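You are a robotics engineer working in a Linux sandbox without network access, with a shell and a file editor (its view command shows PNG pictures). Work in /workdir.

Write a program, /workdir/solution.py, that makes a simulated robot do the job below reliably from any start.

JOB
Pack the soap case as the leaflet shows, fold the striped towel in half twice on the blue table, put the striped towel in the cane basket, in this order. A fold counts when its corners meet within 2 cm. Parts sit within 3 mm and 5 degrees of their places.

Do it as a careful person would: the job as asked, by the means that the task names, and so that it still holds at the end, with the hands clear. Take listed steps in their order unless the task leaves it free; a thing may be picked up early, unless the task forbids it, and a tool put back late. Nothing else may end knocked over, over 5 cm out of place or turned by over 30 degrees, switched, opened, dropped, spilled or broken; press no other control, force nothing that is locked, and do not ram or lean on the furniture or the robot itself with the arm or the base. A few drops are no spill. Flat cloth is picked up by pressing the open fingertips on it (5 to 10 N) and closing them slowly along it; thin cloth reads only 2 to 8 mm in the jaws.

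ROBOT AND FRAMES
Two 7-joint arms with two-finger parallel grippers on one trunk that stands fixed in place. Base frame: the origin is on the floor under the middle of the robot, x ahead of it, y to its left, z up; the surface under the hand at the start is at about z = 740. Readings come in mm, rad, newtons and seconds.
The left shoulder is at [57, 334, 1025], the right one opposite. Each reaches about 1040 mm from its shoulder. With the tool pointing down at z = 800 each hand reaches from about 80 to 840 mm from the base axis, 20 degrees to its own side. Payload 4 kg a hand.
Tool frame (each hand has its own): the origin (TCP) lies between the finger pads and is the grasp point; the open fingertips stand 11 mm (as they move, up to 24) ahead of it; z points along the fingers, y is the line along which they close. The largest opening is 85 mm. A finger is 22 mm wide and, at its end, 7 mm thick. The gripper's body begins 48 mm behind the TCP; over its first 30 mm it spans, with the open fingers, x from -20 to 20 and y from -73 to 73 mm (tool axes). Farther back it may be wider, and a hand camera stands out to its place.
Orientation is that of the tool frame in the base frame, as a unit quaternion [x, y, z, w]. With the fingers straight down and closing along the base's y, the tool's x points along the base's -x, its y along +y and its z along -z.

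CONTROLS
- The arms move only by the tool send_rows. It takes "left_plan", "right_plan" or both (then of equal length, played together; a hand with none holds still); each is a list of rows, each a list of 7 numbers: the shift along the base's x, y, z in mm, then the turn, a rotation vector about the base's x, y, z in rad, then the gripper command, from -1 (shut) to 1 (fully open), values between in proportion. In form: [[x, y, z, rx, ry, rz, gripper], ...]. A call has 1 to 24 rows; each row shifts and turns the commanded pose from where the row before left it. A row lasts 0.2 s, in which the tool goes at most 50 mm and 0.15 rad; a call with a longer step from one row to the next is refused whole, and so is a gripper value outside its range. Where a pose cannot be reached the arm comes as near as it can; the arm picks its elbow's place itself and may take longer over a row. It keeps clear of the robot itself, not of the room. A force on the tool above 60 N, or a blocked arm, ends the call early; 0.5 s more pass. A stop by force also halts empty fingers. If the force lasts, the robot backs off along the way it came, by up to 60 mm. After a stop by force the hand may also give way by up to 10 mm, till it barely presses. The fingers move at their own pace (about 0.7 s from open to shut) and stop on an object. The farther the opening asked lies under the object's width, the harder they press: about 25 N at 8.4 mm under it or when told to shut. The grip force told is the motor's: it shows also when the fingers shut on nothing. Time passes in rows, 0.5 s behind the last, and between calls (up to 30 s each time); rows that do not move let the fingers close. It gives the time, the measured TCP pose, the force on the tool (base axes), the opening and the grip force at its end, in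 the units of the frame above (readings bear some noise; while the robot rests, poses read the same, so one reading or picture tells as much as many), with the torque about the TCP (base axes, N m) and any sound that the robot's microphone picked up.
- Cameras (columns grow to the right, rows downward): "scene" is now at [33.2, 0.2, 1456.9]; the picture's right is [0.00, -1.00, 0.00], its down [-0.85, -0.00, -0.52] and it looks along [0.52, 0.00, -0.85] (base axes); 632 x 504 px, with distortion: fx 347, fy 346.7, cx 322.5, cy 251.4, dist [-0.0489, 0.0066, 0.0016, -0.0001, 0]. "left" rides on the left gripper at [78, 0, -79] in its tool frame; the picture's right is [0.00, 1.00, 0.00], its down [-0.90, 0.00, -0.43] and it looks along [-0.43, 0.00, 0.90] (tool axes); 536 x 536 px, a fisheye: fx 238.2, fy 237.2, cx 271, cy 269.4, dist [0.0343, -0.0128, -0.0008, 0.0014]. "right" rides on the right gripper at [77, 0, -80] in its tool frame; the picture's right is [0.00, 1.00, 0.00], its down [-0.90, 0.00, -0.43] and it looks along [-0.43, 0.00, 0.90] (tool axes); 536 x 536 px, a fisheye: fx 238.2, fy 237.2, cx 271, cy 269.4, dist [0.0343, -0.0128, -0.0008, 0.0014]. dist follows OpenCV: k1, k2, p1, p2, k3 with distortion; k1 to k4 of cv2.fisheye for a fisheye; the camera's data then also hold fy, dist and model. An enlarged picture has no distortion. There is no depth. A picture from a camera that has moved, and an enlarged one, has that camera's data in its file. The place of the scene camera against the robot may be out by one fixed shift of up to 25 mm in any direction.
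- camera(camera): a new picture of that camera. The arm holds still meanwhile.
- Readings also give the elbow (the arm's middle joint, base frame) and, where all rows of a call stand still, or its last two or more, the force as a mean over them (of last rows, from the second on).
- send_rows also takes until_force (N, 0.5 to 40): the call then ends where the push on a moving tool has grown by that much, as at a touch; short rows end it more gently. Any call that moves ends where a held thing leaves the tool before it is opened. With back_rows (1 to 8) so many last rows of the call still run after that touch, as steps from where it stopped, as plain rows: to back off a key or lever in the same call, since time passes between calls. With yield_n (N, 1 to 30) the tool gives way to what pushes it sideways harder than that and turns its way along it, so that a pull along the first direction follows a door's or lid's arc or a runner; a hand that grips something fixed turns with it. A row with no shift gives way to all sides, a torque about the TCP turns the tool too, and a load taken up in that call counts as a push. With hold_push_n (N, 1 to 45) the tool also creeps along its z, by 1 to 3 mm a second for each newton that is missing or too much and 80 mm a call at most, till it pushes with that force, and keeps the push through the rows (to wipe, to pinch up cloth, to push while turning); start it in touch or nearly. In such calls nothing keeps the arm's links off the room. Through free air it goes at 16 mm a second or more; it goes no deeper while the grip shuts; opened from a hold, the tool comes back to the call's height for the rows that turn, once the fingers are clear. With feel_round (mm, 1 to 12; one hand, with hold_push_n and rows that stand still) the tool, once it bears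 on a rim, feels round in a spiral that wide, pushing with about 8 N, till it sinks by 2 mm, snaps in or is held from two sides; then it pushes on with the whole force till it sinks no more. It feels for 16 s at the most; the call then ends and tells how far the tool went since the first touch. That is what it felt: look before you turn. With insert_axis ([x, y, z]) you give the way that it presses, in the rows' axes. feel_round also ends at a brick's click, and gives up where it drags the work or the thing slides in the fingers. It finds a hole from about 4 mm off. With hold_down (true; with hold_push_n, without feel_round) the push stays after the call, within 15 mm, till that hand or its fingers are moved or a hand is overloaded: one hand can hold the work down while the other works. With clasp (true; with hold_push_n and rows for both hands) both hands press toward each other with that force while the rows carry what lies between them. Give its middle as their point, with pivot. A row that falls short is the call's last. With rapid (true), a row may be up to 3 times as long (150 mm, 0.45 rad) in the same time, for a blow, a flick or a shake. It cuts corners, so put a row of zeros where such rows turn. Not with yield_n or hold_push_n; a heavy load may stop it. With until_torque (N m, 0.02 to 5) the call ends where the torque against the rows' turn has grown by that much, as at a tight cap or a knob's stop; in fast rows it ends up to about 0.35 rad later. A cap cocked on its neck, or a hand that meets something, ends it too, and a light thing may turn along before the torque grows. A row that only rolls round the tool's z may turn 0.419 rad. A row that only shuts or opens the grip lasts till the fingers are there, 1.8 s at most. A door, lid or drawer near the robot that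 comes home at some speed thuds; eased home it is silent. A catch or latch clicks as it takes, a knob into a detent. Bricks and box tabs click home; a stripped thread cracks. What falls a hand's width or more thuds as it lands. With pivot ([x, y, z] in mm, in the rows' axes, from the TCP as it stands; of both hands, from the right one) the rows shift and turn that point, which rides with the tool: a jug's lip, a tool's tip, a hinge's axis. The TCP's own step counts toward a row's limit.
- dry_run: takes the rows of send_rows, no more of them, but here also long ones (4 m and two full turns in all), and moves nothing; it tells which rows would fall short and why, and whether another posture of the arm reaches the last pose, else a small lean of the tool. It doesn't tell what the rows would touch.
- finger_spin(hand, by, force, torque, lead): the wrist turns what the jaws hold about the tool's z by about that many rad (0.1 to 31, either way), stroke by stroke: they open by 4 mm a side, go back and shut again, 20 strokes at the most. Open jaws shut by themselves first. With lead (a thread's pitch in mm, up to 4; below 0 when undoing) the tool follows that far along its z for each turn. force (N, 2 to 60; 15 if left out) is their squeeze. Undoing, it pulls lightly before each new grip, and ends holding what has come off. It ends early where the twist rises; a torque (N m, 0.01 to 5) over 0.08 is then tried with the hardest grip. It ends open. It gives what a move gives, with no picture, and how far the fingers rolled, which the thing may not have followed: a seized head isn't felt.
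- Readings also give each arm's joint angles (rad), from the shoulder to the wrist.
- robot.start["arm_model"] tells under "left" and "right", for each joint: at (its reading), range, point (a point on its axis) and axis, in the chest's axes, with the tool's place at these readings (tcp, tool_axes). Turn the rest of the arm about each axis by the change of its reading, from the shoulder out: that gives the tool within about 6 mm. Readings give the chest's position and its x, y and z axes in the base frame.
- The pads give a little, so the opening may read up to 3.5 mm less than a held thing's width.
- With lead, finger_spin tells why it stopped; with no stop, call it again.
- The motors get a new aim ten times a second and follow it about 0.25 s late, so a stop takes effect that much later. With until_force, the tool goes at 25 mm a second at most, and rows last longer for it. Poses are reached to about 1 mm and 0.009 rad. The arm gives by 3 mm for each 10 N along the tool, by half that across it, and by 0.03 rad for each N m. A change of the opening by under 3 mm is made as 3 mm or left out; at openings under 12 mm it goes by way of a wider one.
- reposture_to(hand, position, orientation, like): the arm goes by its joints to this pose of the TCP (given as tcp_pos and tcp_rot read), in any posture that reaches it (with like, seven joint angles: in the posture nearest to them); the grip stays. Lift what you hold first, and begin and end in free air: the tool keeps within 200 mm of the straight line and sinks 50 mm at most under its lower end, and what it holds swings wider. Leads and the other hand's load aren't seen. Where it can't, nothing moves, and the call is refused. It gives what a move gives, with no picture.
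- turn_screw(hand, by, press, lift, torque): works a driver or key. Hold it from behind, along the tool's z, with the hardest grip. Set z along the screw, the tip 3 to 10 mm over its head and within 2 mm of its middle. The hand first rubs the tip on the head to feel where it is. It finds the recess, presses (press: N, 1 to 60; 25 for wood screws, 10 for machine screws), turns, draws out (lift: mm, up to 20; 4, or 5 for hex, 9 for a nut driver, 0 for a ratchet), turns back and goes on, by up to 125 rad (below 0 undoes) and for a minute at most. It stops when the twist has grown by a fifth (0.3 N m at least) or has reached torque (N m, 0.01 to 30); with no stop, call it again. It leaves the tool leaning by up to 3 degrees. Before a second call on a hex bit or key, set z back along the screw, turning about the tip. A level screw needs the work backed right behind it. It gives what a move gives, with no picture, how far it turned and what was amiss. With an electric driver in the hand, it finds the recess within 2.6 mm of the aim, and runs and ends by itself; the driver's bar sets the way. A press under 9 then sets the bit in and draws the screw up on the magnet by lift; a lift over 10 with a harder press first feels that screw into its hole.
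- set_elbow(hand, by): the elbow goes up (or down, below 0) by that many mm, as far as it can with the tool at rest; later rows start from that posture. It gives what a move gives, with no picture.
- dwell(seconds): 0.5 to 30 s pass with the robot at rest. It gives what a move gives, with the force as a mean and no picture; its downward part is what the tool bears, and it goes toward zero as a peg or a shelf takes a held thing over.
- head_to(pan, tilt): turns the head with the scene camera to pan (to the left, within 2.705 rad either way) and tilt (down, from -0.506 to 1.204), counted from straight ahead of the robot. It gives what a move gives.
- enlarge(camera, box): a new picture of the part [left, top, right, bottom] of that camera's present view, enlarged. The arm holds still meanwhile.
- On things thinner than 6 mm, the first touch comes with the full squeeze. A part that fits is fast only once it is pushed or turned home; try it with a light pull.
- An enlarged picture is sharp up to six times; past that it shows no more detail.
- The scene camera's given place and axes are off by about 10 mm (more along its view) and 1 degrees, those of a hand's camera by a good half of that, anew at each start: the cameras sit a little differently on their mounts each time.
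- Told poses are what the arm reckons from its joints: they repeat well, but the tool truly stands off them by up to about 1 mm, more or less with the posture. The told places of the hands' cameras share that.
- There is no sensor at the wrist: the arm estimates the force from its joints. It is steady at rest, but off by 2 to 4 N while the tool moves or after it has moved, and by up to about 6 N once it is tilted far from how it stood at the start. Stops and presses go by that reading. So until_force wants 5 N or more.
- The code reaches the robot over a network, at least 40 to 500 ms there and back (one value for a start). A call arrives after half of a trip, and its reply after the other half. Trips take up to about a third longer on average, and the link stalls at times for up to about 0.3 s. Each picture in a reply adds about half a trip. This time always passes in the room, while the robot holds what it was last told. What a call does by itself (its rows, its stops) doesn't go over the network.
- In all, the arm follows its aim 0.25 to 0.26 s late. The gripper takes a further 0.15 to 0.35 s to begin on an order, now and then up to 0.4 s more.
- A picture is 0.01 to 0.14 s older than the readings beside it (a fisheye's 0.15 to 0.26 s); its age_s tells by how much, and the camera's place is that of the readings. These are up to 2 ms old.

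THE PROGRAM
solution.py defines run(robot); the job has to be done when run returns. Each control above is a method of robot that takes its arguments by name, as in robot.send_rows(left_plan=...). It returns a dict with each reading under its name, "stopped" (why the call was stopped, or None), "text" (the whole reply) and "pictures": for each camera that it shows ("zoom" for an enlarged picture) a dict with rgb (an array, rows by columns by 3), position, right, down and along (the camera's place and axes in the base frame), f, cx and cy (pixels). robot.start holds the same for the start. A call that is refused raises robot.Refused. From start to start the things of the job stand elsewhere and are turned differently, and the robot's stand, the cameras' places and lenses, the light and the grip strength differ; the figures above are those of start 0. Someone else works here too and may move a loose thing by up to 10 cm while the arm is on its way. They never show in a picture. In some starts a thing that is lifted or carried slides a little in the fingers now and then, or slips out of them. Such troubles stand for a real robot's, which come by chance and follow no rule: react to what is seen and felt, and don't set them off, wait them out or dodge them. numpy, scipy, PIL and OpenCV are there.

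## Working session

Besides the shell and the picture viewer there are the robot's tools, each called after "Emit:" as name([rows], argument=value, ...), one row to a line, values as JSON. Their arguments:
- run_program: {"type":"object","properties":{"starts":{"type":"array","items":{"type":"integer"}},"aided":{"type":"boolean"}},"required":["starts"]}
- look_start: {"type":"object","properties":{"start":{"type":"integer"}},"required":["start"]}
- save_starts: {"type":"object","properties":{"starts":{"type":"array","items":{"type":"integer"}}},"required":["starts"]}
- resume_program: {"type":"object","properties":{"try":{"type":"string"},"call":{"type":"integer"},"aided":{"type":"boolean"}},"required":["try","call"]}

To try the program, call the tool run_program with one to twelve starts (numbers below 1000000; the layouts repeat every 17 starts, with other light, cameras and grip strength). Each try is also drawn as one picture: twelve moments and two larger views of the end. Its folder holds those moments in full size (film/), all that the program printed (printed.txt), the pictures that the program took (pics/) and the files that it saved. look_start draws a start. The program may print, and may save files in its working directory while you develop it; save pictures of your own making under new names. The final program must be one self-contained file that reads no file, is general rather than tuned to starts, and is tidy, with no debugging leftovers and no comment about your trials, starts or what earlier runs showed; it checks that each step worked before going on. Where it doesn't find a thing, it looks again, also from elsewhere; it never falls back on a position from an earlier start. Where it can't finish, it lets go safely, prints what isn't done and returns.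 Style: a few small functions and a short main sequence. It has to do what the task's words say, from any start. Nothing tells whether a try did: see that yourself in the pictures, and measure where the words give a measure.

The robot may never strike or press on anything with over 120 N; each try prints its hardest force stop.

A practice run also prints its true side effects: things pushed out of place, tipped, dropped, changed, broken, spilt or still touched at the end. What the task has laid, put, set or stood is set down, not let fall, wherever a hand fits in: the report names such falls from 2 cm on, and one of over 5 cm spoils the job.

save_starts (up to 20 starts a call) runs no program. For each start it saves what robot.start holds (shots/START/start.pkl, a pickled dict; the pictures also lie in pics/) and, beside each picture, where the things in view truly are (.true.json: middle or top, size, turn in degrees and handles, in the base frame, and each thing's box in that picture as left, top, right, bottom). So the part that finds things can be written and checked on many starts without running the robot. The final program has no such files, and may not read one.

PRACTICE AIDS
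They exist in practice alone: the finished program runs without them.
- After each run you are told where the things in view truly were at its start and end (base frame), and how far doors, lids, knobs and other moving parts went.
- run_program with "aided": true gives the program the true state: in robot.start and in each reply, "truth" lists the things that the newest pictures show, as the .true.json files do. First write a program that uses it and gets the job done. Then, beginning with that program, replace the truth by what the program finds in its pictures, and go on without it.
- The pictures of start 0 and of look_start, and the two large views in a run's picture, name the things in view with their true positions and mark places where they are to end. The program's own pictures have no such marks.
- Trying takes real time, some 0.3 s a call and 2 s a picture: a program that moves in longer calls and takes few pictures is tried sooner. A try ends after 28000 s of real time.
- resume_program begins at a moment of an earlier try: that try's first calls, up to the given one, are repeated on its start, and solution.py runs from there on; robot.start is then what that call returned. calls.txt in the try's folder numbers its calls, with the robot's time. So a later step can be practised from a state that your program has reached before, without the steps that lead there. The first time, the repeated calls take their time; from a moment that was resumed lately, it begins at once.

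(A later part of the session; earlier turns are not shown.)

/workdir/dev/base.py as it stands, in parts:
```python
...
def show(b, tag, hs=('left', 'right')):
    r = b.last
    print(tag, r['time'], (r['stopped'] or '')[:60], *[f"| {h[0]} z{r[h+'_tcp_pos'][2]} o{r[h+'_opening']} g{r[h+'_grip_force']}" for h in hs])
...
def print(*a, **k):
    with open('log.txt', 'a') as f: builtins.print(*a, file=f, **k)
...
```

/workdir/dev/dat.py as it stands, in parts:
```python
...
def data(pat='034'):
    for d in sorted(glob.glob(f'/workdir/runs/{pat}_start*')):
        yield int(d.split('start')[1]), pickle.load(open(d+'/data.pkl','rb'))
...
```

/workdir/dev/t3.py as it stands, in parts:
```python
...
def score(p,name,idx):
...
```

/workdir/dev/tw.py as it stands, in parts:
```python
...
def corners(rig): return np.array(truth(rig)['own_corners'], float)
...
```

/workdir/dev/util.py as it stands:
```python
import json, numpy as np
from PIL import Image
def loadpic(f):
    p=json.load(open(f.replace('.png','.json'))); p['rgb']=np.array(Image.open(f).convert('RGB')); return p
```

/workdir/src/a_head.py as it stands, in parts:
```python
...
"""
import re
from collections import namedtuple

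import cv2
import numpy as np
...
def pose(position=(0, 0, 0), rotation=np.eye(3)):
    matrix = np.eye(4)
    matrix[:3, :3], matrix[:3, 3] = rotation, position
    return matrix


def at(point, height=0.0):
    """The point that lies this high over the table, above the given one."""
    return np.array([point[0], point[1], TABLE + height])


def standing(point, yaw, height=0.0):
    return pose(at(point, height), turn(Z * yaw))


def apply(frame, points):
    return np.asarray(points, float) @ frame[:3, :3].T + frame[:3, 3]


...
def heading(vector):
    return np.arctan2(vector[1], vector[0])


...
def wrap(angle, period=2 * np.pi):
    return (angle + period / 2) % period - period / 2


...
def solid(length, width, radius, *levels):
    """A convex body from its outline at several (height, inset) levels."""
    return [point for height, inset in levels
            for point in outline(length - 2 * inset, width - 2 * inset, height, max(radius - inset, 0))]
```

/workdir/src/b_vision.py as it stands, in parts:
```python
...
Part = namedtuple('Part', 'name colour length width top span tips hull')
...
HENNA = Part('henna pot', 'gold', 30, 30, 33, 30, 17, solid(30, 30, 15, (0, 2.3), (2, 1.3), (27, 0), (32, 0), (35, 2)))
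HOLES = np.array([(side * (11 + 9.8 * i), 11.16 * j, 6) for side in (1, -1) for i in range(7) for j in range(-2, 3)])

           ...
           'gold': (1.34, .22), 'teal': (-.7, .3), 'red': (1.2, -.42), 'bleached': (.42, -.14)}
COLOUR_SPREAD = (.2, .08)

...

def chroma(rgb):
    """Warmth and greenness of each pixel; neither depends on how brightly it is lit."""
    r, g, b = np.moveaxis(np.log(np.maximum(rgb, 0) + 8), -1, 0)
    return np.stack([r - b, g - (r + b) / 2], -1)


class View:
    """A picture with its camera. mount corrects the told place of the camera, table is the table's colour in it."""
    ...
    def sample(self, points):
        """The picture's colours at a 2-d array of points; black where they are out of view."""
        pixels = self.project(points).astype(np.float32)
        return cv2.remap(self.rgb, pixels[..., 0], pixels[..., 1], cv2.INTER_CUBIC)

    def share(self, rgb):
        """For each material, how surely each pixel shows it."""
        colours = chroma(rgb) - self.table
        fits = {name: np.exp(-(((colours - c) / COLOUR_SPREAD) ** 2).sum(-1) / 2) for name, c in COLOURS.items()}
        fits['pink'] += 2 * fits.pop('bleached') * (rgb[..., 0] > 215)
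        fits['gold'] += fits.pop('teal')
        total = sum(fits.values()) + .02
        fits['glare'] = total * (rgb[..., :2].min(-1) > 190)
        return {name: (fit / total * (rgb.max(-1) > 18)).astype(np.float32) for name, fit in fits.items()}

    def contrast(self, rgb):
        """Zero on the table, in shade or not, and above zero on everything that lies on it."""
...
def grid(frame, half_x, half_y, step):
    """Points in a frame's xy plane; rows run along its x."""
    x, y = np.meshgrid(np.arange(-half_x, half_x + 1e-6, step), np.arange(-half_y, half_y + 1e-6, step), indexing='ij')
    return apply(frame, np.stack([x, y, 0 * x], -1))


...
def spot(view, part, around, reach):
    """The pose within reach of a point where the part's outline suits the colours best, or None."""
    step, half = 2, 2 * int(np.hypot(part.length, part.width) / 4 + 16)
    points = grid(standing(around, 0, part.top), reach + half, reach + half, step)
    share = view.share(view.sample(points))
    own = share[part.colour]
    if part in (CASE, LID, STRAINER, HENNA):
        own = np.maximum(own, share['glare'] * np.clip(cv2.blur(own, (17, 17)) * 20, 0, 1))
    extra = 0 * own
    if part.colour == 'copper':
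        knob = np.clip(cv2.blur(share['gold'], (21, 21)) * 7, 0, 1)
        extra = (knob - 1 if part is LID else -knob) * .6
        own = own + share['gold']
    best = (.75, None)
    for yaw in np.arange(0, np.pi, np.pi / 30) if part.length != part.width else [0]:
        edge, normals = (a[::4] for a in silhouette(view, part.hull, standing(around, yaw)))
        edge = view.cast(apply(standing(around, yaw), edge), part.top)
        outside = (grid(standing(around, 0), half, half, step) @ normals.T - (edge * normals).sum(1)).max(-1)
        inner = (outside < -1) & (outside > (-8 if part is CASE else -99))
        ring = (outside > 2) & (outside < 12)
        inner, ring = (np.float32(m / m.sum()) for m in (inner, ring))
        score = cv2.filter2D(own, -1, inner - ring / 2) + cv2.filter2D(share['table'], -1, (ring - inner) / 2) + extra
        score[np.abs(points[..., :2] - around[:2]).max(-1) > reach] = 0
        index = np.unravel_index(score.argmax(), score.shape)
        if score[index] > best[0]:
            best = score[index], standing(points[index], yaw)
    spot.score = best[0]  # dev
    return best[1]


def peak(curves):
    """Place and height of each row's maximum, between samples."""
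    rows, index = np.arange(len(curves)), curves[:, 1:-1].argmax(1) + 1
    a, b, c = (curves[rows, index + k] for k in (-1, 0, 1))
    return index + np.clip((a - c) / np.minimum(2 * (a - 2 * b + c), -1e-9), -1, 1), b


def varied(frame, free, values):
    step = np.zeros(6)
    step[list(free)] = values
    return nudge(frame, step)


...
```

```bash
cd /workdir && cat src/d_case.py dev/m1.py
```

```text
# ---------------------------------------------------------------- the soap case

SURVEY_POINTS = ((580, 300), (560, 450), (500, 150), (680, 330))


def above(frame):
    return camera_over(frame[:3, 3], 210, np.pi / 2)


def measure(view, part, around, reach):
    """The pose of a part that stands within reach of a point, or None."""
    frame = spot(view, part, around, reach)
    if frame is None:
        return None
    frame, met = trace(view, part, frame)
    if part is STRAINER and strainer_holes(view, frame):
        return (fit_holes(view, frame, (0, 1, 5)) or [frame])[0]
    return frame if met > .5 else None


def strainer_holes(view, frame):
    return fit_holes(view, trace(view, STRAINER, frame, range(6), (5, 3, 1.5))[0])


def survey(rig, known, needed):
    """Look over the parts from high up, from one place after another till the needed one shows."""
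    rig.rise(LEFT)
    for point in SURVEY_POINTS:
        rig.go(LEFT, camera_over(point, 390, np.pi / 2), settle=2)
        view = rig.look()
        seen = {part.name: spot(view, part, at(view.frame[:3, 3]), 300) for part in (CASE, *(part for part, _ in LEAFLET))}
        known.update({name: frame for name, frame in seen.items() if frame is not None})
        if seen[needed.name] is not None:
            return
    raise Trouble(f'the {needed.name} is not to be seen')


def locate(rig, known, part, vantage):
    """Measure a part from the tool pose that vantage gives for it, following it if it is no longer where it was."""
    for _ in range(6):
        if part.name not in known:
            survey(rig, known, part)
        before = known.pop(part.name)
        rig.go(LEFT, vantage(before), settle=2)
        view = rig.look()
        frame = measure(view, part, before[:3, 3], 30)
        if frame is None:
            frame = measure(view, part, before[:3, 3], 130)
        if frame is not None:
            known[part.name] = frame
            if apart(frame, before) < 20 and abs(wrap(heading(frame[:, 0]) - heading(before[:, 0]), np.pi)) < .25:
                return frame, view
    raise Trouble(f'the {part.name} could not be measured')


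def calibrate(rig, known):
    """Find how the left camera sits on its hand by looking at the strainer's holes from three sides."""
    for _ in range(4):
        sightings = []
        for yaw, shift, height in ((1.6, (40, -30, 0), 200), (4.4, (0, 0, 0), 175), (3.0, (-10, 50, 0), 220)):
            frame, view = locate(rig, known, STRAINER, lambda f: camera_over(f[:3, 3] + shift, height, yaw))
            holes = strainer_holes(view, frame)
            sightings += [(view, *holes)] if holes else []
        if len(sightings) == 3:
            mount, error = fit_mount(sightings)
            log('mount', mount.round(3), error)  # dev
            if error < .45:
                rig.mount[LEFT] = mount
                known.clear()
                return
    raise Trouble("the hand's camera could not be calibrated")


def room_for_fingers(known, part, yaw):
    """The least gap between the open fingers round a part and the other parts."""
    centre = known[part.name][:3, 3]
    tips = [centre + turn(Z * yaw) @ (x, side * (part.span / 2 + 14), 0) for x in (-11, 11) for side in (1, -1)]
    gaps = [25]
    for other in (CASE, *(p for p, _ in LEAFLET)):
        if other is not part and other.name in known:
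            local = abs(apply(np.linalg.inv(known[other.name]), tips))
            gaps.append(np.maximum(local[:, 0] - other.length / 2, local[:, 1] - other.width / 2).min())
    return min(gaps)


def grasp_pose(known, part, frame):
    """Where the tool takes a part. Far out it leans, which keeps the camera off the leaflet."""
    if part.length == part.width:
        yaws = np.arange(.4, 3, .2)
    else:
        across = heading(frame[:, 0]) + np.pi / 2 * (part is STRAINER)
        yaws = [yaw for yaw in across % np.pi + np.array([0, np.pi]) if .2 < yaw < 5.6]
    far = frame[0, 3] > 680
    liked = np.pi if part is STRAINER else 1.0 if far else 1.8
    yaw = min(yaws, key=lambda a: abs(a - liked) - room_for_fingers({**known, part.name: frame}, part, a) / 5)
    pitch = .25 * (far and np.cos(yaw) < -.6 and part is not LID)
    rotation = in_reach(LEFT, pose(at(frame[:3, 3], 45), lean(down(yaw)[:, 0], pitch) @ down(yaw)))[:3, :3]
    tips = frame[:3, 3] + Z * (part.tips + 11 * abs(rotation[2, 0]))
    return pose(tips - rotation[:, 2] * tips_ahead(part.span), rotation)


def holds(rig, part):
    return max(part.span - 5, .7) < rig.opening(LEFT) < part.span + 3


def squared(held, part):
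    """The pose in the hand once the jaws have centred the part and squared it to their pads."""
    up = held[:3, 2] * (1, 0, 1) / np.hypot(held[0, 2], held[2, 2])
    axes = (Y, np.cross(up, Y), up) if part is STRAINER else (np.cross(-Y, up), -Y, up)
    return pose(held[:3, 3] * (1, 0, 1), np.array(axes).T)


def grip(rig, part, frame, grasp):
    """Come down round a part and shut the jaws. Gives its pose in the tool's frame."""
    rig.asked[LEFT] = min(85, max(part.span + 13, 30))
    rig.go(LEFT, raised(grasp, 44 - part.tips), step=25, settle=0)
    if rig.feel(LEFT, grasp) > 3:
        raise Trouble(f'the fingers met something on the way to the {part.name}')
    rig.jaws(0, LEFT, rows=4)
    log('   grip', rig.opening(LEFT), rig.state['left_grip_force'], (rig.tool(LEFT) - grasp)[:3, 3].round(1))  # dev
    if not holds(rig, part):
        raise Trouble(f'the {part.name} is not in the jaws')
    return squared(np.linalg.inv(rig.tool(LEFT)) @ frame, part)


def let_go(rig):
    rig.jaws(np.clip(rig.opening(LEFT) + 8, 20, 85), LEFT)
    rig.rise(LEFT, CLEAR + 45)


def seen_in_hand(rig, view, part, held):
    """The part's pose in the hand as the picture shows it, for it may have slid."""
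    def shown(points):
        return points[:, 0] > 25 if part is LID else (abs(points[:, 0]) > 11) | (points[:, 2] < part.tips - 10)

    tool = rig.tool(LEFT)
    if not holds(rig, part):
        raise Trouble(f'the {part.name} has slipped out')
    if part is STRAINER:
        holes = fit_holes(view, tool @ held)
        seen, met = (holes[0], 1) if holes else (None, 0)
    else:
        seen, met = trace(view, part, tool @ held, (0,), shown=shown, on_table=False)
    inhand(rig, part, tool @ held, tool @ held if seen is None else seen, met)  # dev
    if met < .3:
        raise Trouble(f'the {part.name} lies askew in the jaws')
    return np.linalg.inv(tool) @ seen


def case_axes(frame):
    """The case's frame with x toward the robot's right, as on the leaflet."""
    return frame if frame[1, 0] < 0 else frame @ pose(rotation=turn(Z * np.pi))


def by_holes(view, case):
    """The case's pose made finer by the holes of the strainer in it, if enough of them show."""
    holes = fit_holes(view, raised(case, 4), (0, 1, 5))
    return raised(holes[0], -4) if holes and apart(holes[0], case) < 2 else case


def find_case(rig, known, vantage, filled):
    """The case's pose and the picture it came from."""
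    before = known.get(CASE.name)  # dev
    case, view = locate(rig, known, CASE, vantage)
    if filled:
        case = by_holes(view, case)
    else:
        case = trace(rig.closer(view, apply(case, CASE.hull)), CASE, case, searches=(1.5, 1))[0]
    known[CASE.name] = case_axes(case)
    note(rig, 'case', CASE, case, before)  # dev
    return known[CASE.name], view


def tool_for(place, held):
    """The tool pose that puts a held part in its place; of the two ways round, the one that suits the wrist."""
    ways = [place @ pose(rotation=turn(Z * half)) @ np.linalg.inv(held) for half in (0, np.pi)]
    return min(ways, key=lambda tool: abs(hand_yaw(LEFT, tool) - 2.4))


def aim(rig, known, part, held):
    """Bring the held part near the case and look at both. Gives the case's pose and the pose in the hand."""
    def vantage(case):
        rotation = tool_for(case, held)[:3, :3]
        shift, height = (5, 180) if part is LID else (-15, 210)
        return pose(at(case[:3, 3] + flat(rotation[:, 0]) * shift, height) - rotation @ CAMERA, rotation)

    if part is not LID:
        case, view = find_case(rig, known, vantage, part is not STRAINER)
        return case, seen_in_hand(rig, view, part, held)
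    case = known[CASE.name]
    rig.go(LEFT, vantage(case), settle=2)
    view, side = rig.look(), rig.tool(LEFT)[:3, 0] @ case[:3, 0]
    seen, met = trace(view, CASE, case, shown=lambda points: points[:, 0] * side > 30)
    log('   case under lid', (seen - case)[:2, 3].round(1), round(met, 2))  # dev
    if met < .6 or apart(seen, case) > 2:
        raise Trouble('the soap case has moved')
    return case, seen_in_hand(rig, view, part, held)


def insert(rig, part, place, held):
    """Lower the held part into its place, trying a little to each side if it meets the rim."""
    goal, depth = tool_for(place, held), TABLE + RIM - place[2, 3]
    rig.go(LEFT, raised(goal, depth + CLEAR - RIM), raised(goal, depth + 18), step=30, settle=0)
    for shift in ((0, 0), (1, 0), (-1, 0), (0, 1), (0, -1), (1, 1), (-1, -1), (1, -1), (-1, 1)):
        target = pose(place[:3, :2] @ shift * .8) @ goal
        rig.go(LEFT, raised(target, depth + 4), step=10, settle=0)
        missing = rig.feel(LEFT, raised(target, -1), step=3) - 1
        log('   down', shift, 'missing %.1f' % missing, (rig.tool(LEFT) - target)[:2, 3].round(1), rig.state['left_contact_force'], sound(rig))  # dev
        if not holds(rig, part):
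            return
        if missing < depth / 2:
            rig.feel(LEFT, raised(target, -8), step=1.5, force=12 if part is LID else 6)
            log('   press %.1f' % (rig.tool(LEFT) - target)[2, 3], sound(rig))  # dev
            return
    raise Trouble(f'the {part.name} does not go in')


def put_back(rig, part, grasp):
    """Set what the hand may still hold down where it was taken."""
    if holds(rig, part):
        rig.rise(LEFT, grasp[2, 3] - TABLE + CLEAR)
        rig.go(LEFT, raised(grasp, CLEAR), raised(grasp, 20), step=30, settle=0)
        rig.feel(LEFT, raised(grasp, -3))
    let_go(rig)


def carry_in(rig, known, part, where):
    """Take a part from the table and set it in its place in the case."""
    rig.asked[LEFT] = min(85, max(part.span + 13, 30))
    frame, _ = locate(rig, known, part, lambda f: raised(grasp_pose(known, part, f), CLEAR + 5 - part.tips))
    note(rig, 'pick', part, frame)  # dev
    grasp = grasp_pose(known, part, frame)
    try:
        held = grip(rig, part, frame, grasp)
        rig.go(LEFT, raised(grasp, 12), raised(grasp, CLEAR), step=20, settle=0)
        case, held = aim(rig, known, part, held)
        insert(rig, part, case @ pose(where), held)
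    except Trouble:
        put_back(rig, part, grasp)
        raise
    let_go(rig)


def found_in_case(view, part, case, where):
    """The pose of a part that stands at or near its place in the case, or None."""
    place = case @ pose(where)
    if part is STRAINER:
        return (fit_holes(view, place) or [None])[0]
    holes = find_holes(view, raised(case, 4), 1.5)[0]
    log('   holes under', np.sum(np.linalg.norm((holes - where)[:, :2], axis=1) < 16))  # dev
    if np.sum(np.linalg.norm((holes - where)[:, :2], axis=1) < 16) > 5:
        return None
    best = (1.25, None)
    for along in (0, -8, 8):
        frame, met = trace(view, part, place @ pose(X * along), searches=(6, 3, 1.5, 1.5), on_table=False)
        share = view.share(view.sample(grid(raised(frame, part.top), 9, 9, 2)))
        best = max(best, (met + np.maximum(share[part.colour], share['glare']).mean(), frame), key=lambda pair: pair[0])
    log('   top', round(best[0], 2))  # dev
    return best[1]


def inspect(rig, known, part, where):
    """Look straight down on the part's place. Gives that place and the part's pose, or None if it is not there."""
    for _ in range(3):
        before = known[CASE.name]
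        rig.go(LEFT, camera_over(apply(before, where), 190, hand_yaw(LEFT, rig.tool(LEFT))), settle=2)
        view = rig.look()
        if part is LID:
            frame, met = trace(view, LID, before @ pose(where), (0, 1, 2, 5), (5, 3, 1.5))
            return before @ pose(where), frame if met > .6 else None
        case, met = trace(view, CASE, before, searches=(3, 1.5))
        log('   case met', round(met, 2), round(apart(case, before), 1))  # dev
        if met > .55 and apart(case, before) < 2.5:
            known[CASE.name] = case = by_holes(view, case)
            note(rig, 'case', CASE, case, before)  # dev
            return case @ pose(where), found_in_case(view, part, case, where)
        find_case(rig, known, above, part is not STRAINER)
    raise Trouble('the soap case does not stay in its place')


def misplaced(place, frame):
    """How far a part is from its place, as a share of what is allowed."""
    offset = np.linalg.inv(place) @ frame
    return max(np.linalg.norm(offset[:3, 3]) / 3, np.linalg.norm(Rotation.from_matrix(offset[:3, :3]).as_rotvec()) / .087)


def adjust(rig, part, frame, place):
    """Take a part that stands a little off in the case, with the fingertips above the rim, and set it right."""
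    part = part._replace(tips=24) if part.span > 10 and part is not LID else part
    upright = pose(rotation=down(np.pi / 2 * (part is STRAINER))) @ pose(-Z * (part.tips + tips_ahead(part.span)))
    grasp = tool_for(frame, np.linalg.inv(upright))
    rig.asked[LEFT] = min(85, max(part.span + 13, 30))
    rig.go(LEFT, raised(grasp, CLEAR - part.tips), settle=0)
    goal = tool_for(place, grip(rig, part, frame, grasp))
    rig.go(LEFT, raised(grasp, 4), raised(goal, 4), step=4)
    rig.feel(LEFT, raised(goal, -3), step=1.5, force=6)
    let_go(rig)


def pack(rig, known, part, where):
    """Get one part into its place, looking each time how it has come to stand."""
    place = frame = None
    for attempt in range(6):
        try:
            if frame is None:
                carry_in(rig, known, part, where)
            else:
                adjust(rig, part, frame, place)
        except Trouble as trouble:
            print(f'Trying again: {trouble}.')
            log('TROUBLE', trouble)  # dev
            let_go(rig)
            find_case(rig, known, above, part is not STRAINER)
        place, frame = inspect(rig, known, part, where)
        report(rig, part, place, frame)  # dev
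        if frame is not None and misplaced(place, frame) < .5 + .08 * attempt:
            known.pop(part.name, None)
            return
    raise Trouble(f'the {part.name} is not in its place')


def pack_case(rig):
    known = {}
    calibrate(rig, known)
    survey(rig, known, CASE)
    for part, where in LEAFLET:
        pack(rig, known, part, where)


def main(robot):
    rig = Rig(robot)
    rig.ready(RIGHT, (420, -380, 1040)); rig.ready(LEFT, (520, 340, 1040))
    pack_case(rig); log('done', rig.state['time'])
def run(robot): dev_run(robot, main)
```

```bash
cd /workdir && ls runs/046_start2578 runs/046_start2578/pics | head -80; cat dev/mont.py dev/rect.py
```

```text
runs/046_start2578:
calls.txt
data.pkl
film
film.png
log.txt
pics
printed.txt
solution.py

runs/046_start2578/pics:
000_left.json
000_left.png
000_right.json
000_right.png
000_scene.json
000_scene.png
004_scene.json
004_scene.png
005_scene.json
005_scene.png
021_scene.json
021_scene.png
034_scene.json
034_scene.png
042_scene.json
042_scene.png
047_right.json
047_right.png
052_scene.json
052_scene.png
053_right.json
053_right.png
055_scene.json
055_scene.png
059_scene.json
059_scene.png
060_right.json
060_right.png
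066_scene.json
066_scene.png
068_right.json
068_right.png
073_scene.json
073_scene.png
074_right.json
074_right.png
075_scene.json
075_scene.png
077_scene.json
077_scene.png
081_scene.json
081_scene.png
082_right.json
082_right.png
087_scene.json
087_scene.png
089_right.json
089_right.png
import sys,glob
from PIL import Image, ImageDraw
def mont(fs,out,cols=3,scale=1.0):
    ims=[Image.open(f).convert('RGB') for f in fs]
    w=int(max(i.width for i in ims)*scale); h=int(max(i.height for i in ims)*scale)
    rows=(len(ims)+cols-1)//cols
    M=Image.new('RGB',(w*cols,h*rows))
    for k,(i,f) in enumerate(zip(ims,fs)):
        i=i.resize((int(i.width*scale),int(i.height*scale)),Image.LANCZOS)
        ImageDraw.Draw(i).text((3,3),'/'.join(f.split('/')[-3:]).replace('pics/',''),fill=(255,255,0))
        M.paste(i,(w*(k%cols),h*(k//cols)))
    M.save(out)
if __name__=='__main__':
    out,cols,scale=sys.argv[1],int(sys.argv[2]),float(sys.argv[3])
    mont(sys.argv[4:],out,cols,scale)
import sys; sys.path.insert(0,'/workdir/dev')
import numpy as np, cv2
from base import View
from util import loadpic
def rect(f,x0,x1,y0,y1,s=2,z=742,grid=20):
    v=View(loadpic(f)); X,Y=np.meshgrid(np.arange(x1,x0,-1/s),np.arange(y1,y0,-1/s),indexing='ij')
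    uv=v.project(np.stack([X,Y,np.full_like(X,z)],-1)).astype(np.float32)
    im=cv2.remap(v.rgb,uv[...,0],uv[...,1],cv2.INTER_CUBIC)
    if grid:
        for x in range(int(np.ceil(x0/grid))*grid,int(x1),grid):
            r=int((x1-x)*s); im[r-1:r,::6]=0; cv2.putText(im,str(x),(0,r),0,.35,(0,255,0))
        for y in range(int(np.ceil(y0/grid))*grid,int(y1),grid):
            c=int((y1-y)*s); im[::6,c-1:c]=0
            if y%(2*grid)==0: cv2.putText(im,str(y),(c,10),0,.35,(0,255,0))
    return im
if __name__=='__main__':
    out,cols,box=sys.argv[1],int(sys.argv[2]),[float(x) for x in sys.argv[3].split(',')]
    ims=[rect(f,*box) for f in sys.argv[4:]]
    while len(ims)%cols: ims.append(ims[0]*0)
    cv2.imwrite(out,np.vstack([np.hstack(ims[i:i+cols]) for i in range(0,len(ims),cols)])[...,::-1])
```

```bash
cd /workdir && d=runs/046_start2578/pics; python3 dev/mont.py my/a1.png 3 0.9 $d/004_scene.png $d/021_scene.png $d/042_scene.png $d/047_right.png $d/053_right.png $d/089_right.png
```

```text
(no output)
```

View /workdir/my/a1.png

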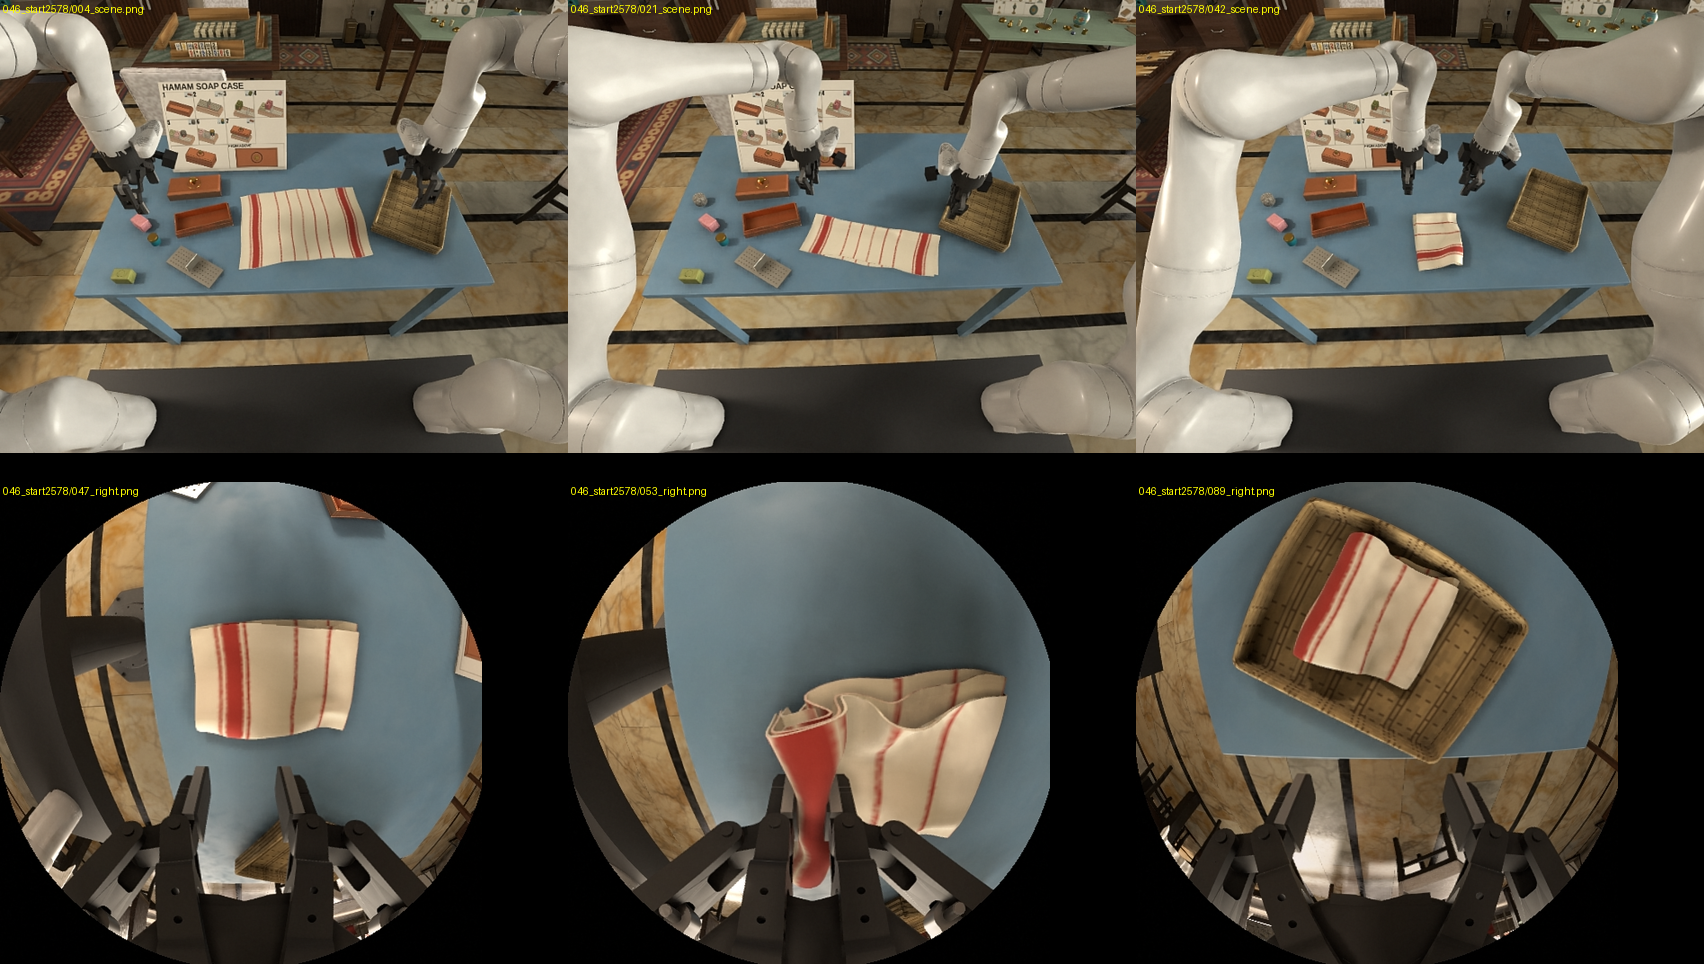

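```bash
cd /workdir && cat > dev/t5.py <<'E'
import pickle,glob,sys
exec(open('src/a_head.py').read()); exec(open('src/b_vision.py').read())
def st(v,pts):
    rgb=v.sample(pts).reshape(-1,3); rgb=rgb[rgb.max(1)>15]
    if len(rgb)<20: return 'none'
    c=chroma(rgb)-v.table; return '(%.2f %.2f|%.2f %.2f L%d-%d)'%(*np.percentile(c[:,0],[15,85]),*np.percentile(c[:,1],[15,85]),*np.percentile(rgb[:,1],[10,90]))
for d in sorted(glob.glob('runs/046_*'))[:12]:
    K=pickle.load(open(d+'/data.pkl','rb')); k=K[0]; v=View(k['pic']); t=k['truth']; c=np.array(t['striped towel']['own_corners']).mean(0)
    s='%s cream%s red%s table%s'%(d[-4:],st(v,grid(standing(c+[100,-60,0],0,8),40,30,2)),st(v,grid(standing(c+[45,-60,0],0,8),4,30,1)),st(v,grid(standing(c+[100,-200,0],0,0),60,30,2)))
    k=K[-1]; v=View(k['pic'],table=v.table); b=k['truth']['hamam basket']
    f=standing(b['top'],np.radians(b['yaw']),5)
    s+=' cane%s rim%s'%(st(v,grid(f@pose((0,115,0)),80,10,2)),st(v,grid(f@pose((108,0,33)),2,100,1)))
    print(s)
print(b); print(t['blue table']); print(t['striped towel'])
E
python3 dev/t5.py
```

```text
2452 cream(0.49 0.63|-0.05 -0.00 L151-222) red(1.37 1.46|-0.45 -0.40 L46-57) table(0.07 0.40|-0.04 -0.01 L56-151) cane(0.84 0.92|0.04 0.06 L77-114) rim(0.07 0.10|-0.01 0.00 L122-135)
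2472 cream(0.49 0.69|-0.10 -0.01 L123-208) red(0.63 1.38|-0.44 -0.07 L50-163) table(0.03 0.36|-0.04 0.00 L68-137) cane(0.32 0.43|-0.07 -0.03 L37-237) rim(0.40 0.47|-0.07 -0.03 L20-43)
2490 cream(0.52 0.70|-0.09 0.00 L90-154) red(0.73 1.41|-0.45 -0.12 L44-131) table(0.04 0.21|-0.02 0.01 L55-109) cane(0.53 0.95|-0.00 0.07 L38-156) rim(0.84 0.91|0.03 0.06 L74-95)
2500 cream(0.46 0.54|-0.04 -0.01 L181-248) red(1.35 1.41|-0.45 -0.43 L76-81) table(-0.02 0.36|-0.04 0.01 L67-158) cane(0.25 0.39|-0.06 -0.03 L28-35) rim(0.37 0.46|-0.07 -0.03 L17-33)
2519 cream(0.51 0.59|-0.05 -0.00 L121-181) red(1.37 1.45|-0.47 -0.44 L34-48) table(0.02 0.32|-0.03 0.01 L58-95) cane(0.34 0.55|-0.06 -0.01 L22-254) rim(0.44 0.51|-0.06 -0.01 L16-26)
2533 cream(0.50 0.65|-0.06 -0.00 L125-187) red(1.41 1.46|-0.45 -0.42 L55-61) table(0.03 0.38|-0.04 -0.00 L54-144) cane(0.85 0.97|0.04 0.06 L81-126) rim(0.03 0.06|-0.01 -0.00 L113-122)
2555 cream(0.49 0.66|-0.08 -0.00 L115-198) red(0.66 1.37|-0.43 -0.10 L66-182) table(0.00 0.41|-0.03 0.01 L52-132) cane(0.39 0.43|-0.05 -0.03 L31-35) rim(0.38 0.43|-0.06 -0.03 L18-43)
2578 cream(0.54 0.62|-0.05 0.00 L116-162) red(1.41 1.44|-0.46 -0.43 L48-54) table(0.02 0.17|-0.01 0.00 L73-125) cane(0.84 1.01|0.04 0.07 L50-92) rim(0.86 0.95|0.04 0.07 L77-110)
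2596 cream(0.48 0.59|-0.05 -0.01 L134-190) red(1.38 1.46|-0.46 -0.44 L51-60) table(0.02 0.36|-0.04 -0.00 L55-134) cane(0.86 0.98|0.04 0.06 L65-106) rim(0.48 0.92|0.00 0.05 L106-182)
2615 cream(0.48 0.54|-0.02 -0.01 L158-225) red(1.32 1.43|-0.46 -0.42 L40-49) table(0.01 0.41|-0.04 -0.00 L47-134) cane(0.85 1.00|0.04 0.07 L70-114) rim(-0.02 0.15|-0.01 0.01 L90-102)
2633 cream(0.52 0.60|-0.02 0.00 L126-173) red(1.42 1.57|-0.48 -0.40 L28-36) table(0.04 0.38|-0.05 0.00 L27-111) cane(0.22 0.57|-0.06 -0.01 L25-222) rim(0.40 0.51|-0.08 0.00 L15-22)
2651 cream(0.52 0.55|-0.02 -0.01 L150-188) red(1.22 1.40|-0.46 -0.35 L58-86) table(-0.00 0.39|-0.05 0.00 L37-123) cane(0.82 0.90|0.03 0.05 L61-114) rim(0.08 0.12|-0.02 0.01 L72-80)
{'name': 'hamam basket', 'top': [576.0, -428.0, 745.0], 'size': [200.0, 270.0], 'yaw': -91.0}
{'name': 'blue table', 'top': [700.0, -20.0, 740.0], 'size': [1180.0, 680.0], 'yaw': -90.0}
{'name': 'striped towel', 'centre': [511.0, -59.0, 745.0], 'corners': [[415.0, 10.0, 741.0], [408.0, -128.0, 749.0], [604.0, -131.0, 749.0], [604.0, 9.0, 758.0]], 'top_z': 762.0, 'own_corners': [[415.0, 10.0, 741.0], [415.0, 3.0, 746.0], [415.0, 6.0, 744.0], [417.0, 2.0, 743.0]], 'lies_open': 0.28}
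```

```bash
cd /workdir && python3 - <<'E'
import re
p='src/a_head.py'; s=open(p).read()
s=s.replace("import re\nfrom collections import namedtuple\n","import re\nfrom collections import namedtuple\nfrom itertools import product\n")
s=s.replace("HOLES = np","""TOWEL = Part('towel', 'cloth', 277, 400, 1, 0, 0, solid(277, 400, 0, (1, 0)))
STRIP = Part('towel folded once', 'cloth', 140, 410, 3, 0, 0, solid(140, 410, 0, (3, 0)))
PACKET = Part('towel folded twice', 'cloth', 198, 142, 6, 0, 0, solid(198, 142, 0, (6, 0)))
BASKET = Part('basket', 'cane', 296, 226, 38, 0, 0, solid(296, 226, 15, (38, 0)))
HOLES = np""",1)
s=s.replace("COLOUR_SPREAD = (.2, .08)","CANE = (.9, .05)\nCOLOUR_SPREAD = (.2, .08)")
open(p,'w').write(s)
p='src/b_vision.py'; s=open(p).read()
s=s.replace("""        fits['glare'] = total * (rgb[..., :2].min(-1) > 190)
""","""        fits['glare'] = total * (rgb[..., :2].min(-1) > 190)
        fits['cloth'] = (fits['grey'] + fits['pink'] + fits['red']) * (rgb[..., 0] > 60)
        fits['cane'] = total * np.exp(-(((colours - CANE) / COLOUR_SPREAD) ** 2).sum(-1) / 2)
""")
s=s.replace("    step, half = 2, 2 * int(np.hypot(part.length, part.width) / 4 + 16)\n","    step = 2 if part.width < 100 else 4\n    half = step * int((np.hypot(part.length, part.width) / 2 + 32) / step)\n")
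s=s.replace("best = score[index], standing(points[index], yaw)","best = score[index], standing(points[index], wrap(yaw, np.pi))")
s+='''
def cloth_edge(view, point, way, search=25):
    """The point where the cloth ends on the line that runs outward through this point, or None if not near it."""
    offsets = np.arange(-search, search, .5)
    points = point + offsets[:, None] * way + np.arange(-6, 7, 2)[:, None, None] * np.cross(Z, way)
    bare = view.share(view.sample(points))['cloth'].mean(0) < .5
    return point + way * offsets[bare.argmax()] if bare.any() and not bare[0] else None


def fit_cloth(view, shape, frame):
    """Fit a slightly skew rectangle to the cloth's edges near its corners. None if too few of them show."""
    halves = np.array([shape.length, shape.width]) / 2
    for search in (30, 16):
        edges = []
        for axis, side, end, back in product((0, 1), (1, -1), (1, -1), (18, 36)):
            local = np.r_[np.where(np.arange(2) == axis, side * halves, end * (halves - back)), shape.top]
            edges.append((axis, side, cloth_edge(view, apply(frame, local), side * frame[:3, axis], search)))
        edges = [edge for edge in edges if edge[2] is not None]
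        if len(edges) < 12:
            return None

        def misfit(x):
            inverse = np.array([[1, 0, 0], [x[5], 1, 0]]) @ np.linalg.inv(varied(frame, (0, 1, 5), x[:3]))[:3]
            return [side * inverse[axis] @ [*point, 1] - x[3 + axis] for axis, side, point in edges]

        x = least_squares(misfit, np.r_[0, 0, 0, halves, 0], loss='soft_l1', f_scale=2, x_scale='jac').x
        frame, halves = varied(frame, (0, 1, 5), x[:3]), x[3:5]
    return Cloth(frame, 2 * halves, edges)


def unmoved(view, cloth):
    """Whether the cloth's edges, as far as they show, are still where they were measured."""
    axes = [axis for axis, side, point in cloth.edges
            if cloth_edge(view, point, side * cloth.frame[:3, axis], 12) is not None]
    log('   unmoved', axes.count(0), axes.count(1))  # dev
    return min(axes.count(0), axes.count(1)) >= 2


def stripe_near(view, point, way):
    """The middle of the thin red stripe that crosses the line through this point along way, or None."""
    offsets = np.arange(-20, 20, .5)
    points = point + offsets[:, None] * way + np.arange(-2, 3)[:, None, None] * np.cross(Z, way)
    redness = -chroma(view.sample(points))[..., 1].mean(0, keepdims=True)
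    index, height = peak(cv2.GaussianBlur(redness, (13, 1), 2) - np.median(redness))
    return point + way * (offsets[0] + index[0] / 2) if height[0] > .05 else None

'''
s=s.replace("def chroma(rgb):","Cloth = namedtuple('Cloth', 'frame size edges')\n\n\ndef chroma(rgb):",1)
open(p,'w').write(s)
E
cat > dev/t6.py <<'E'
import pickle,glob,sys,time
exec(open('src/a_head.py').read()); exec(open('src/b_vision.py').read())
log=print
ims=[]
for d in sorted(glob.glob('runs/046_*'))[:12]:
    K=pickle.load(open(d+'/data.pkl','rb')); k=K[0]; v=View(k['pic']); t=k['truth']; c=np.array(t['striped towel']['corners'])
    t0=time.time(); f=spot(v,PACKET,at(v.frame[:3,3]),200); s='%s %.2f %.1fs'%(d[-4:],spot.score,time.time()-t0)
    if f is not None:
        cl=fit_cloth(v,PACKET,f)
        if cl: s+=' %s %s yaw %.1f n%d'%((cl.frame[:2,3]-c.mean(0)[:2]).round(1),cl.size.round(1),np.degrees(heading(cl.frame[:,0])),len(cl.edges))
    k=K[-1]; v=View(k['pic'],table=v.table); b=k['truth']['hamam basket']
    if np.linalg.norm(v.frame[:2,3]-b['top'][:2])<30:
        f=spot(v,BASKET,at(v.frame[:3,3]),200); s+=' | %.2f'%spot.score
        ims.append(v.sample(grid(standing(b['top'],np.radians(b['yaw']+90),38),170,140,1))[::-1,::-1])
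        if f is not None: s+=' %s %.1f'%((f[:2,3]-b['top'][:2]).round(1),np.degrees(wrap(heading(f[:,0])-np.radians(b['yaw']+90),np.pi)))
    print(s)
for im in ims: im[::20,::2]=0; im[::2,::20]=0
cv2.imwrite('my/a2.png',np.hstack(ims[:6])[...,::-1])
E
python3 dev/t6.py
```

```text
Traceback (most recent call last):
  File "/workdir/dev/t6.py", line 7, in <module>
    t0=time.time(); f=spot(v,PACKET,at(v.frame[:3,3]),200); s='%s %.2f %.1fs'%(d[-4:],spot.score,time.time()-t0)
                             ^^^^^^
NameError: name 'PACKET' is not defined
```

View /workdir/my/a2.png

```text
The path /workdir/my/a2.png does not exist. Please provide a valid path.
```

```bash
cd /workdir && grep -n "TOWEL\|HOLES\|CANE\|product" src/a_head.py | cut -c1-100; grep -n "Cloth\b\|'cloth'" src/b_vision.py | cut -c1-100; ls src
```

```text
7:from itertools import product
29:Cloth = namedtuple('Cloth', 'frame size edges')
85:        fits['cloth'] = (fits['grey'] + fits['pink'] + fits['red']) * (rgb[..., 0] > 60)
246:    bare = view.share(view.sample(points))['cloth'].mean(0) < .5
268:    return Cloth(frame, 2 * halves, edges)
a_head.py
b_vision.py
c_motion.py
d_case.py
e_cloth.py
```

```bash
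cd /workdir && python3 - <<'E'
p='src/b_vision.py'; s=open(p).read()
s=s.replace("HOLES = np","""TOWEL = Part('towel', 'cloth', 277, 400, 1, 0, 0, solid(277, 400, 0, (1, 0)))
STRIP = Part('towel folded once', 'cloth', 140, 410, 3, 0, 0, solid(140, 410, 0, (3, 0)))
PACKET = Part('towel folded twice', 'cloth', 198, 142, 6, 0, 0, solid(198, 142, 0, (6, 0)))
BASKET = Part('basket', 'cane', 296, 226, 38, 0, 0, solid(296, 226, 15, (38, 0)))
HOLES = np""",1)
s=s.replace("COLOUR_SPREAD = (.2, .08)","CANE = (.9, .05)\nCOLOUR_SPREAD = (.2, .08)")
open(p,'w').write(s)
E
python3 dev/t6.py
```

```text
2452 1.18 0.2s [2.2 4.8] [204.3 146.4] yaw -0.2 n16 | 1.03 [-3.7  3.3] -3.0
2472 1.25 0.2s [ 6.7 -4.9] [200.6 145. ] yaw 0.7 n16
2490 1.10 0.1s [11.4 -6.9] [208.9 149.8] yaw 0.0 n16 | 1.07 [ 2.2 -1.4] 1.0
2500 1.23 0.1s [2.9 9.2] [204.4 146.1] yaw -2.7 n16
2519 1.21 0.1s [-1.  -7.7] [202.  146.3] yaw 0.7 n16
2533 1.06 0.2s [4.  4.9] [210.5 146.3] yaw -0.6 n16 | 1.11 [0.3 7. ] -1.0
2555 1.26 0.2s [7.6 3.7] [198.8 143. ] yaw 0.6 n16
2578 1.07 0.2s [ 0.2 -6.2] [210.3 146.6] yaw -0.3 n16 | 1.03 [-0.3 -1.9] -1.0
2596 1.20 0.1s [ 4.1 -3.7] [204.6 146. ] yaw -1.7 n16 | 1.03 [-0.3 -1.1] 1.0
2615 0.96 0.2s [-1.5  3.9] [214.8 161.1] yaw -3.7 n16 | 1.09 [-5.3  6.6] -1.0
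2633 1.22 0.2s [0.8 4.5] [204.5 148.1] yaw -1.0 n16
2651 1.32 0.1s [-1.3  1.1] [198.9 143.5] yaw -3.7 n16 | 1.00 [-8.2 -0.8] 1.0[ WARN:0@4.557] global loadsave.cpp:1063 imwrite_ Unsupported depth image for selected encoder is fallbacked to CV_8U.
```

View /workdir/my/a2.png

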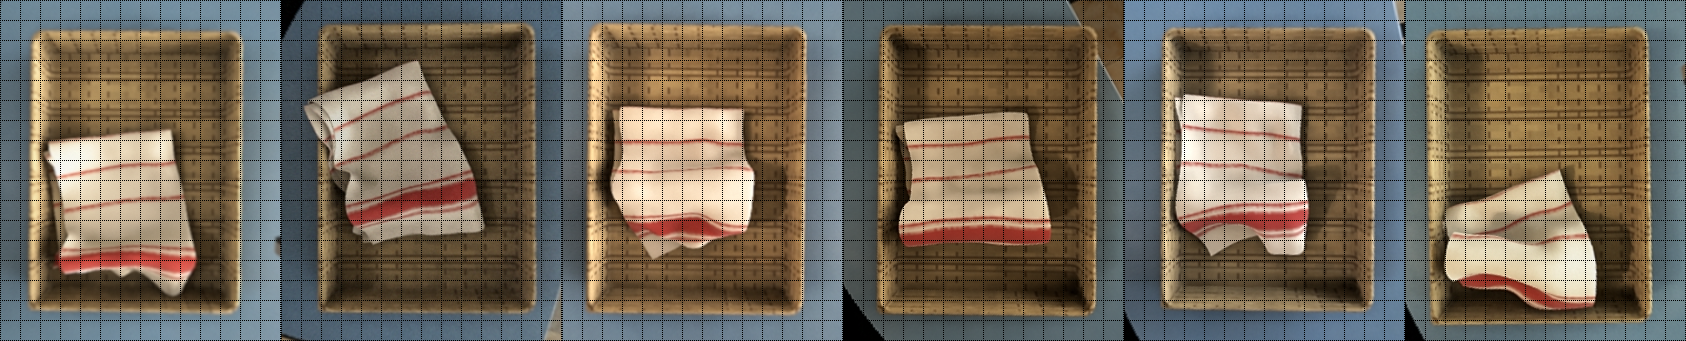

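```bash
cd /workdir && cat > dev/t7.py <<'E'
import pickle,glob,sys,time
exec(open('src/a_head.py').read()); exec(open('src/b_vision.py').read())
fs=[]
for s in (2578,2651,2490):
    fs+=sorted(glob.glob('runs/046_start%d/pics/0[4-9]*_right.png'%s))[1:4]
print(' '.join(fs))
E
python3 dev/mont.py my/a3.png 3 0.8 $(python3 dev/t7.py)
```

```text
(no output)
```

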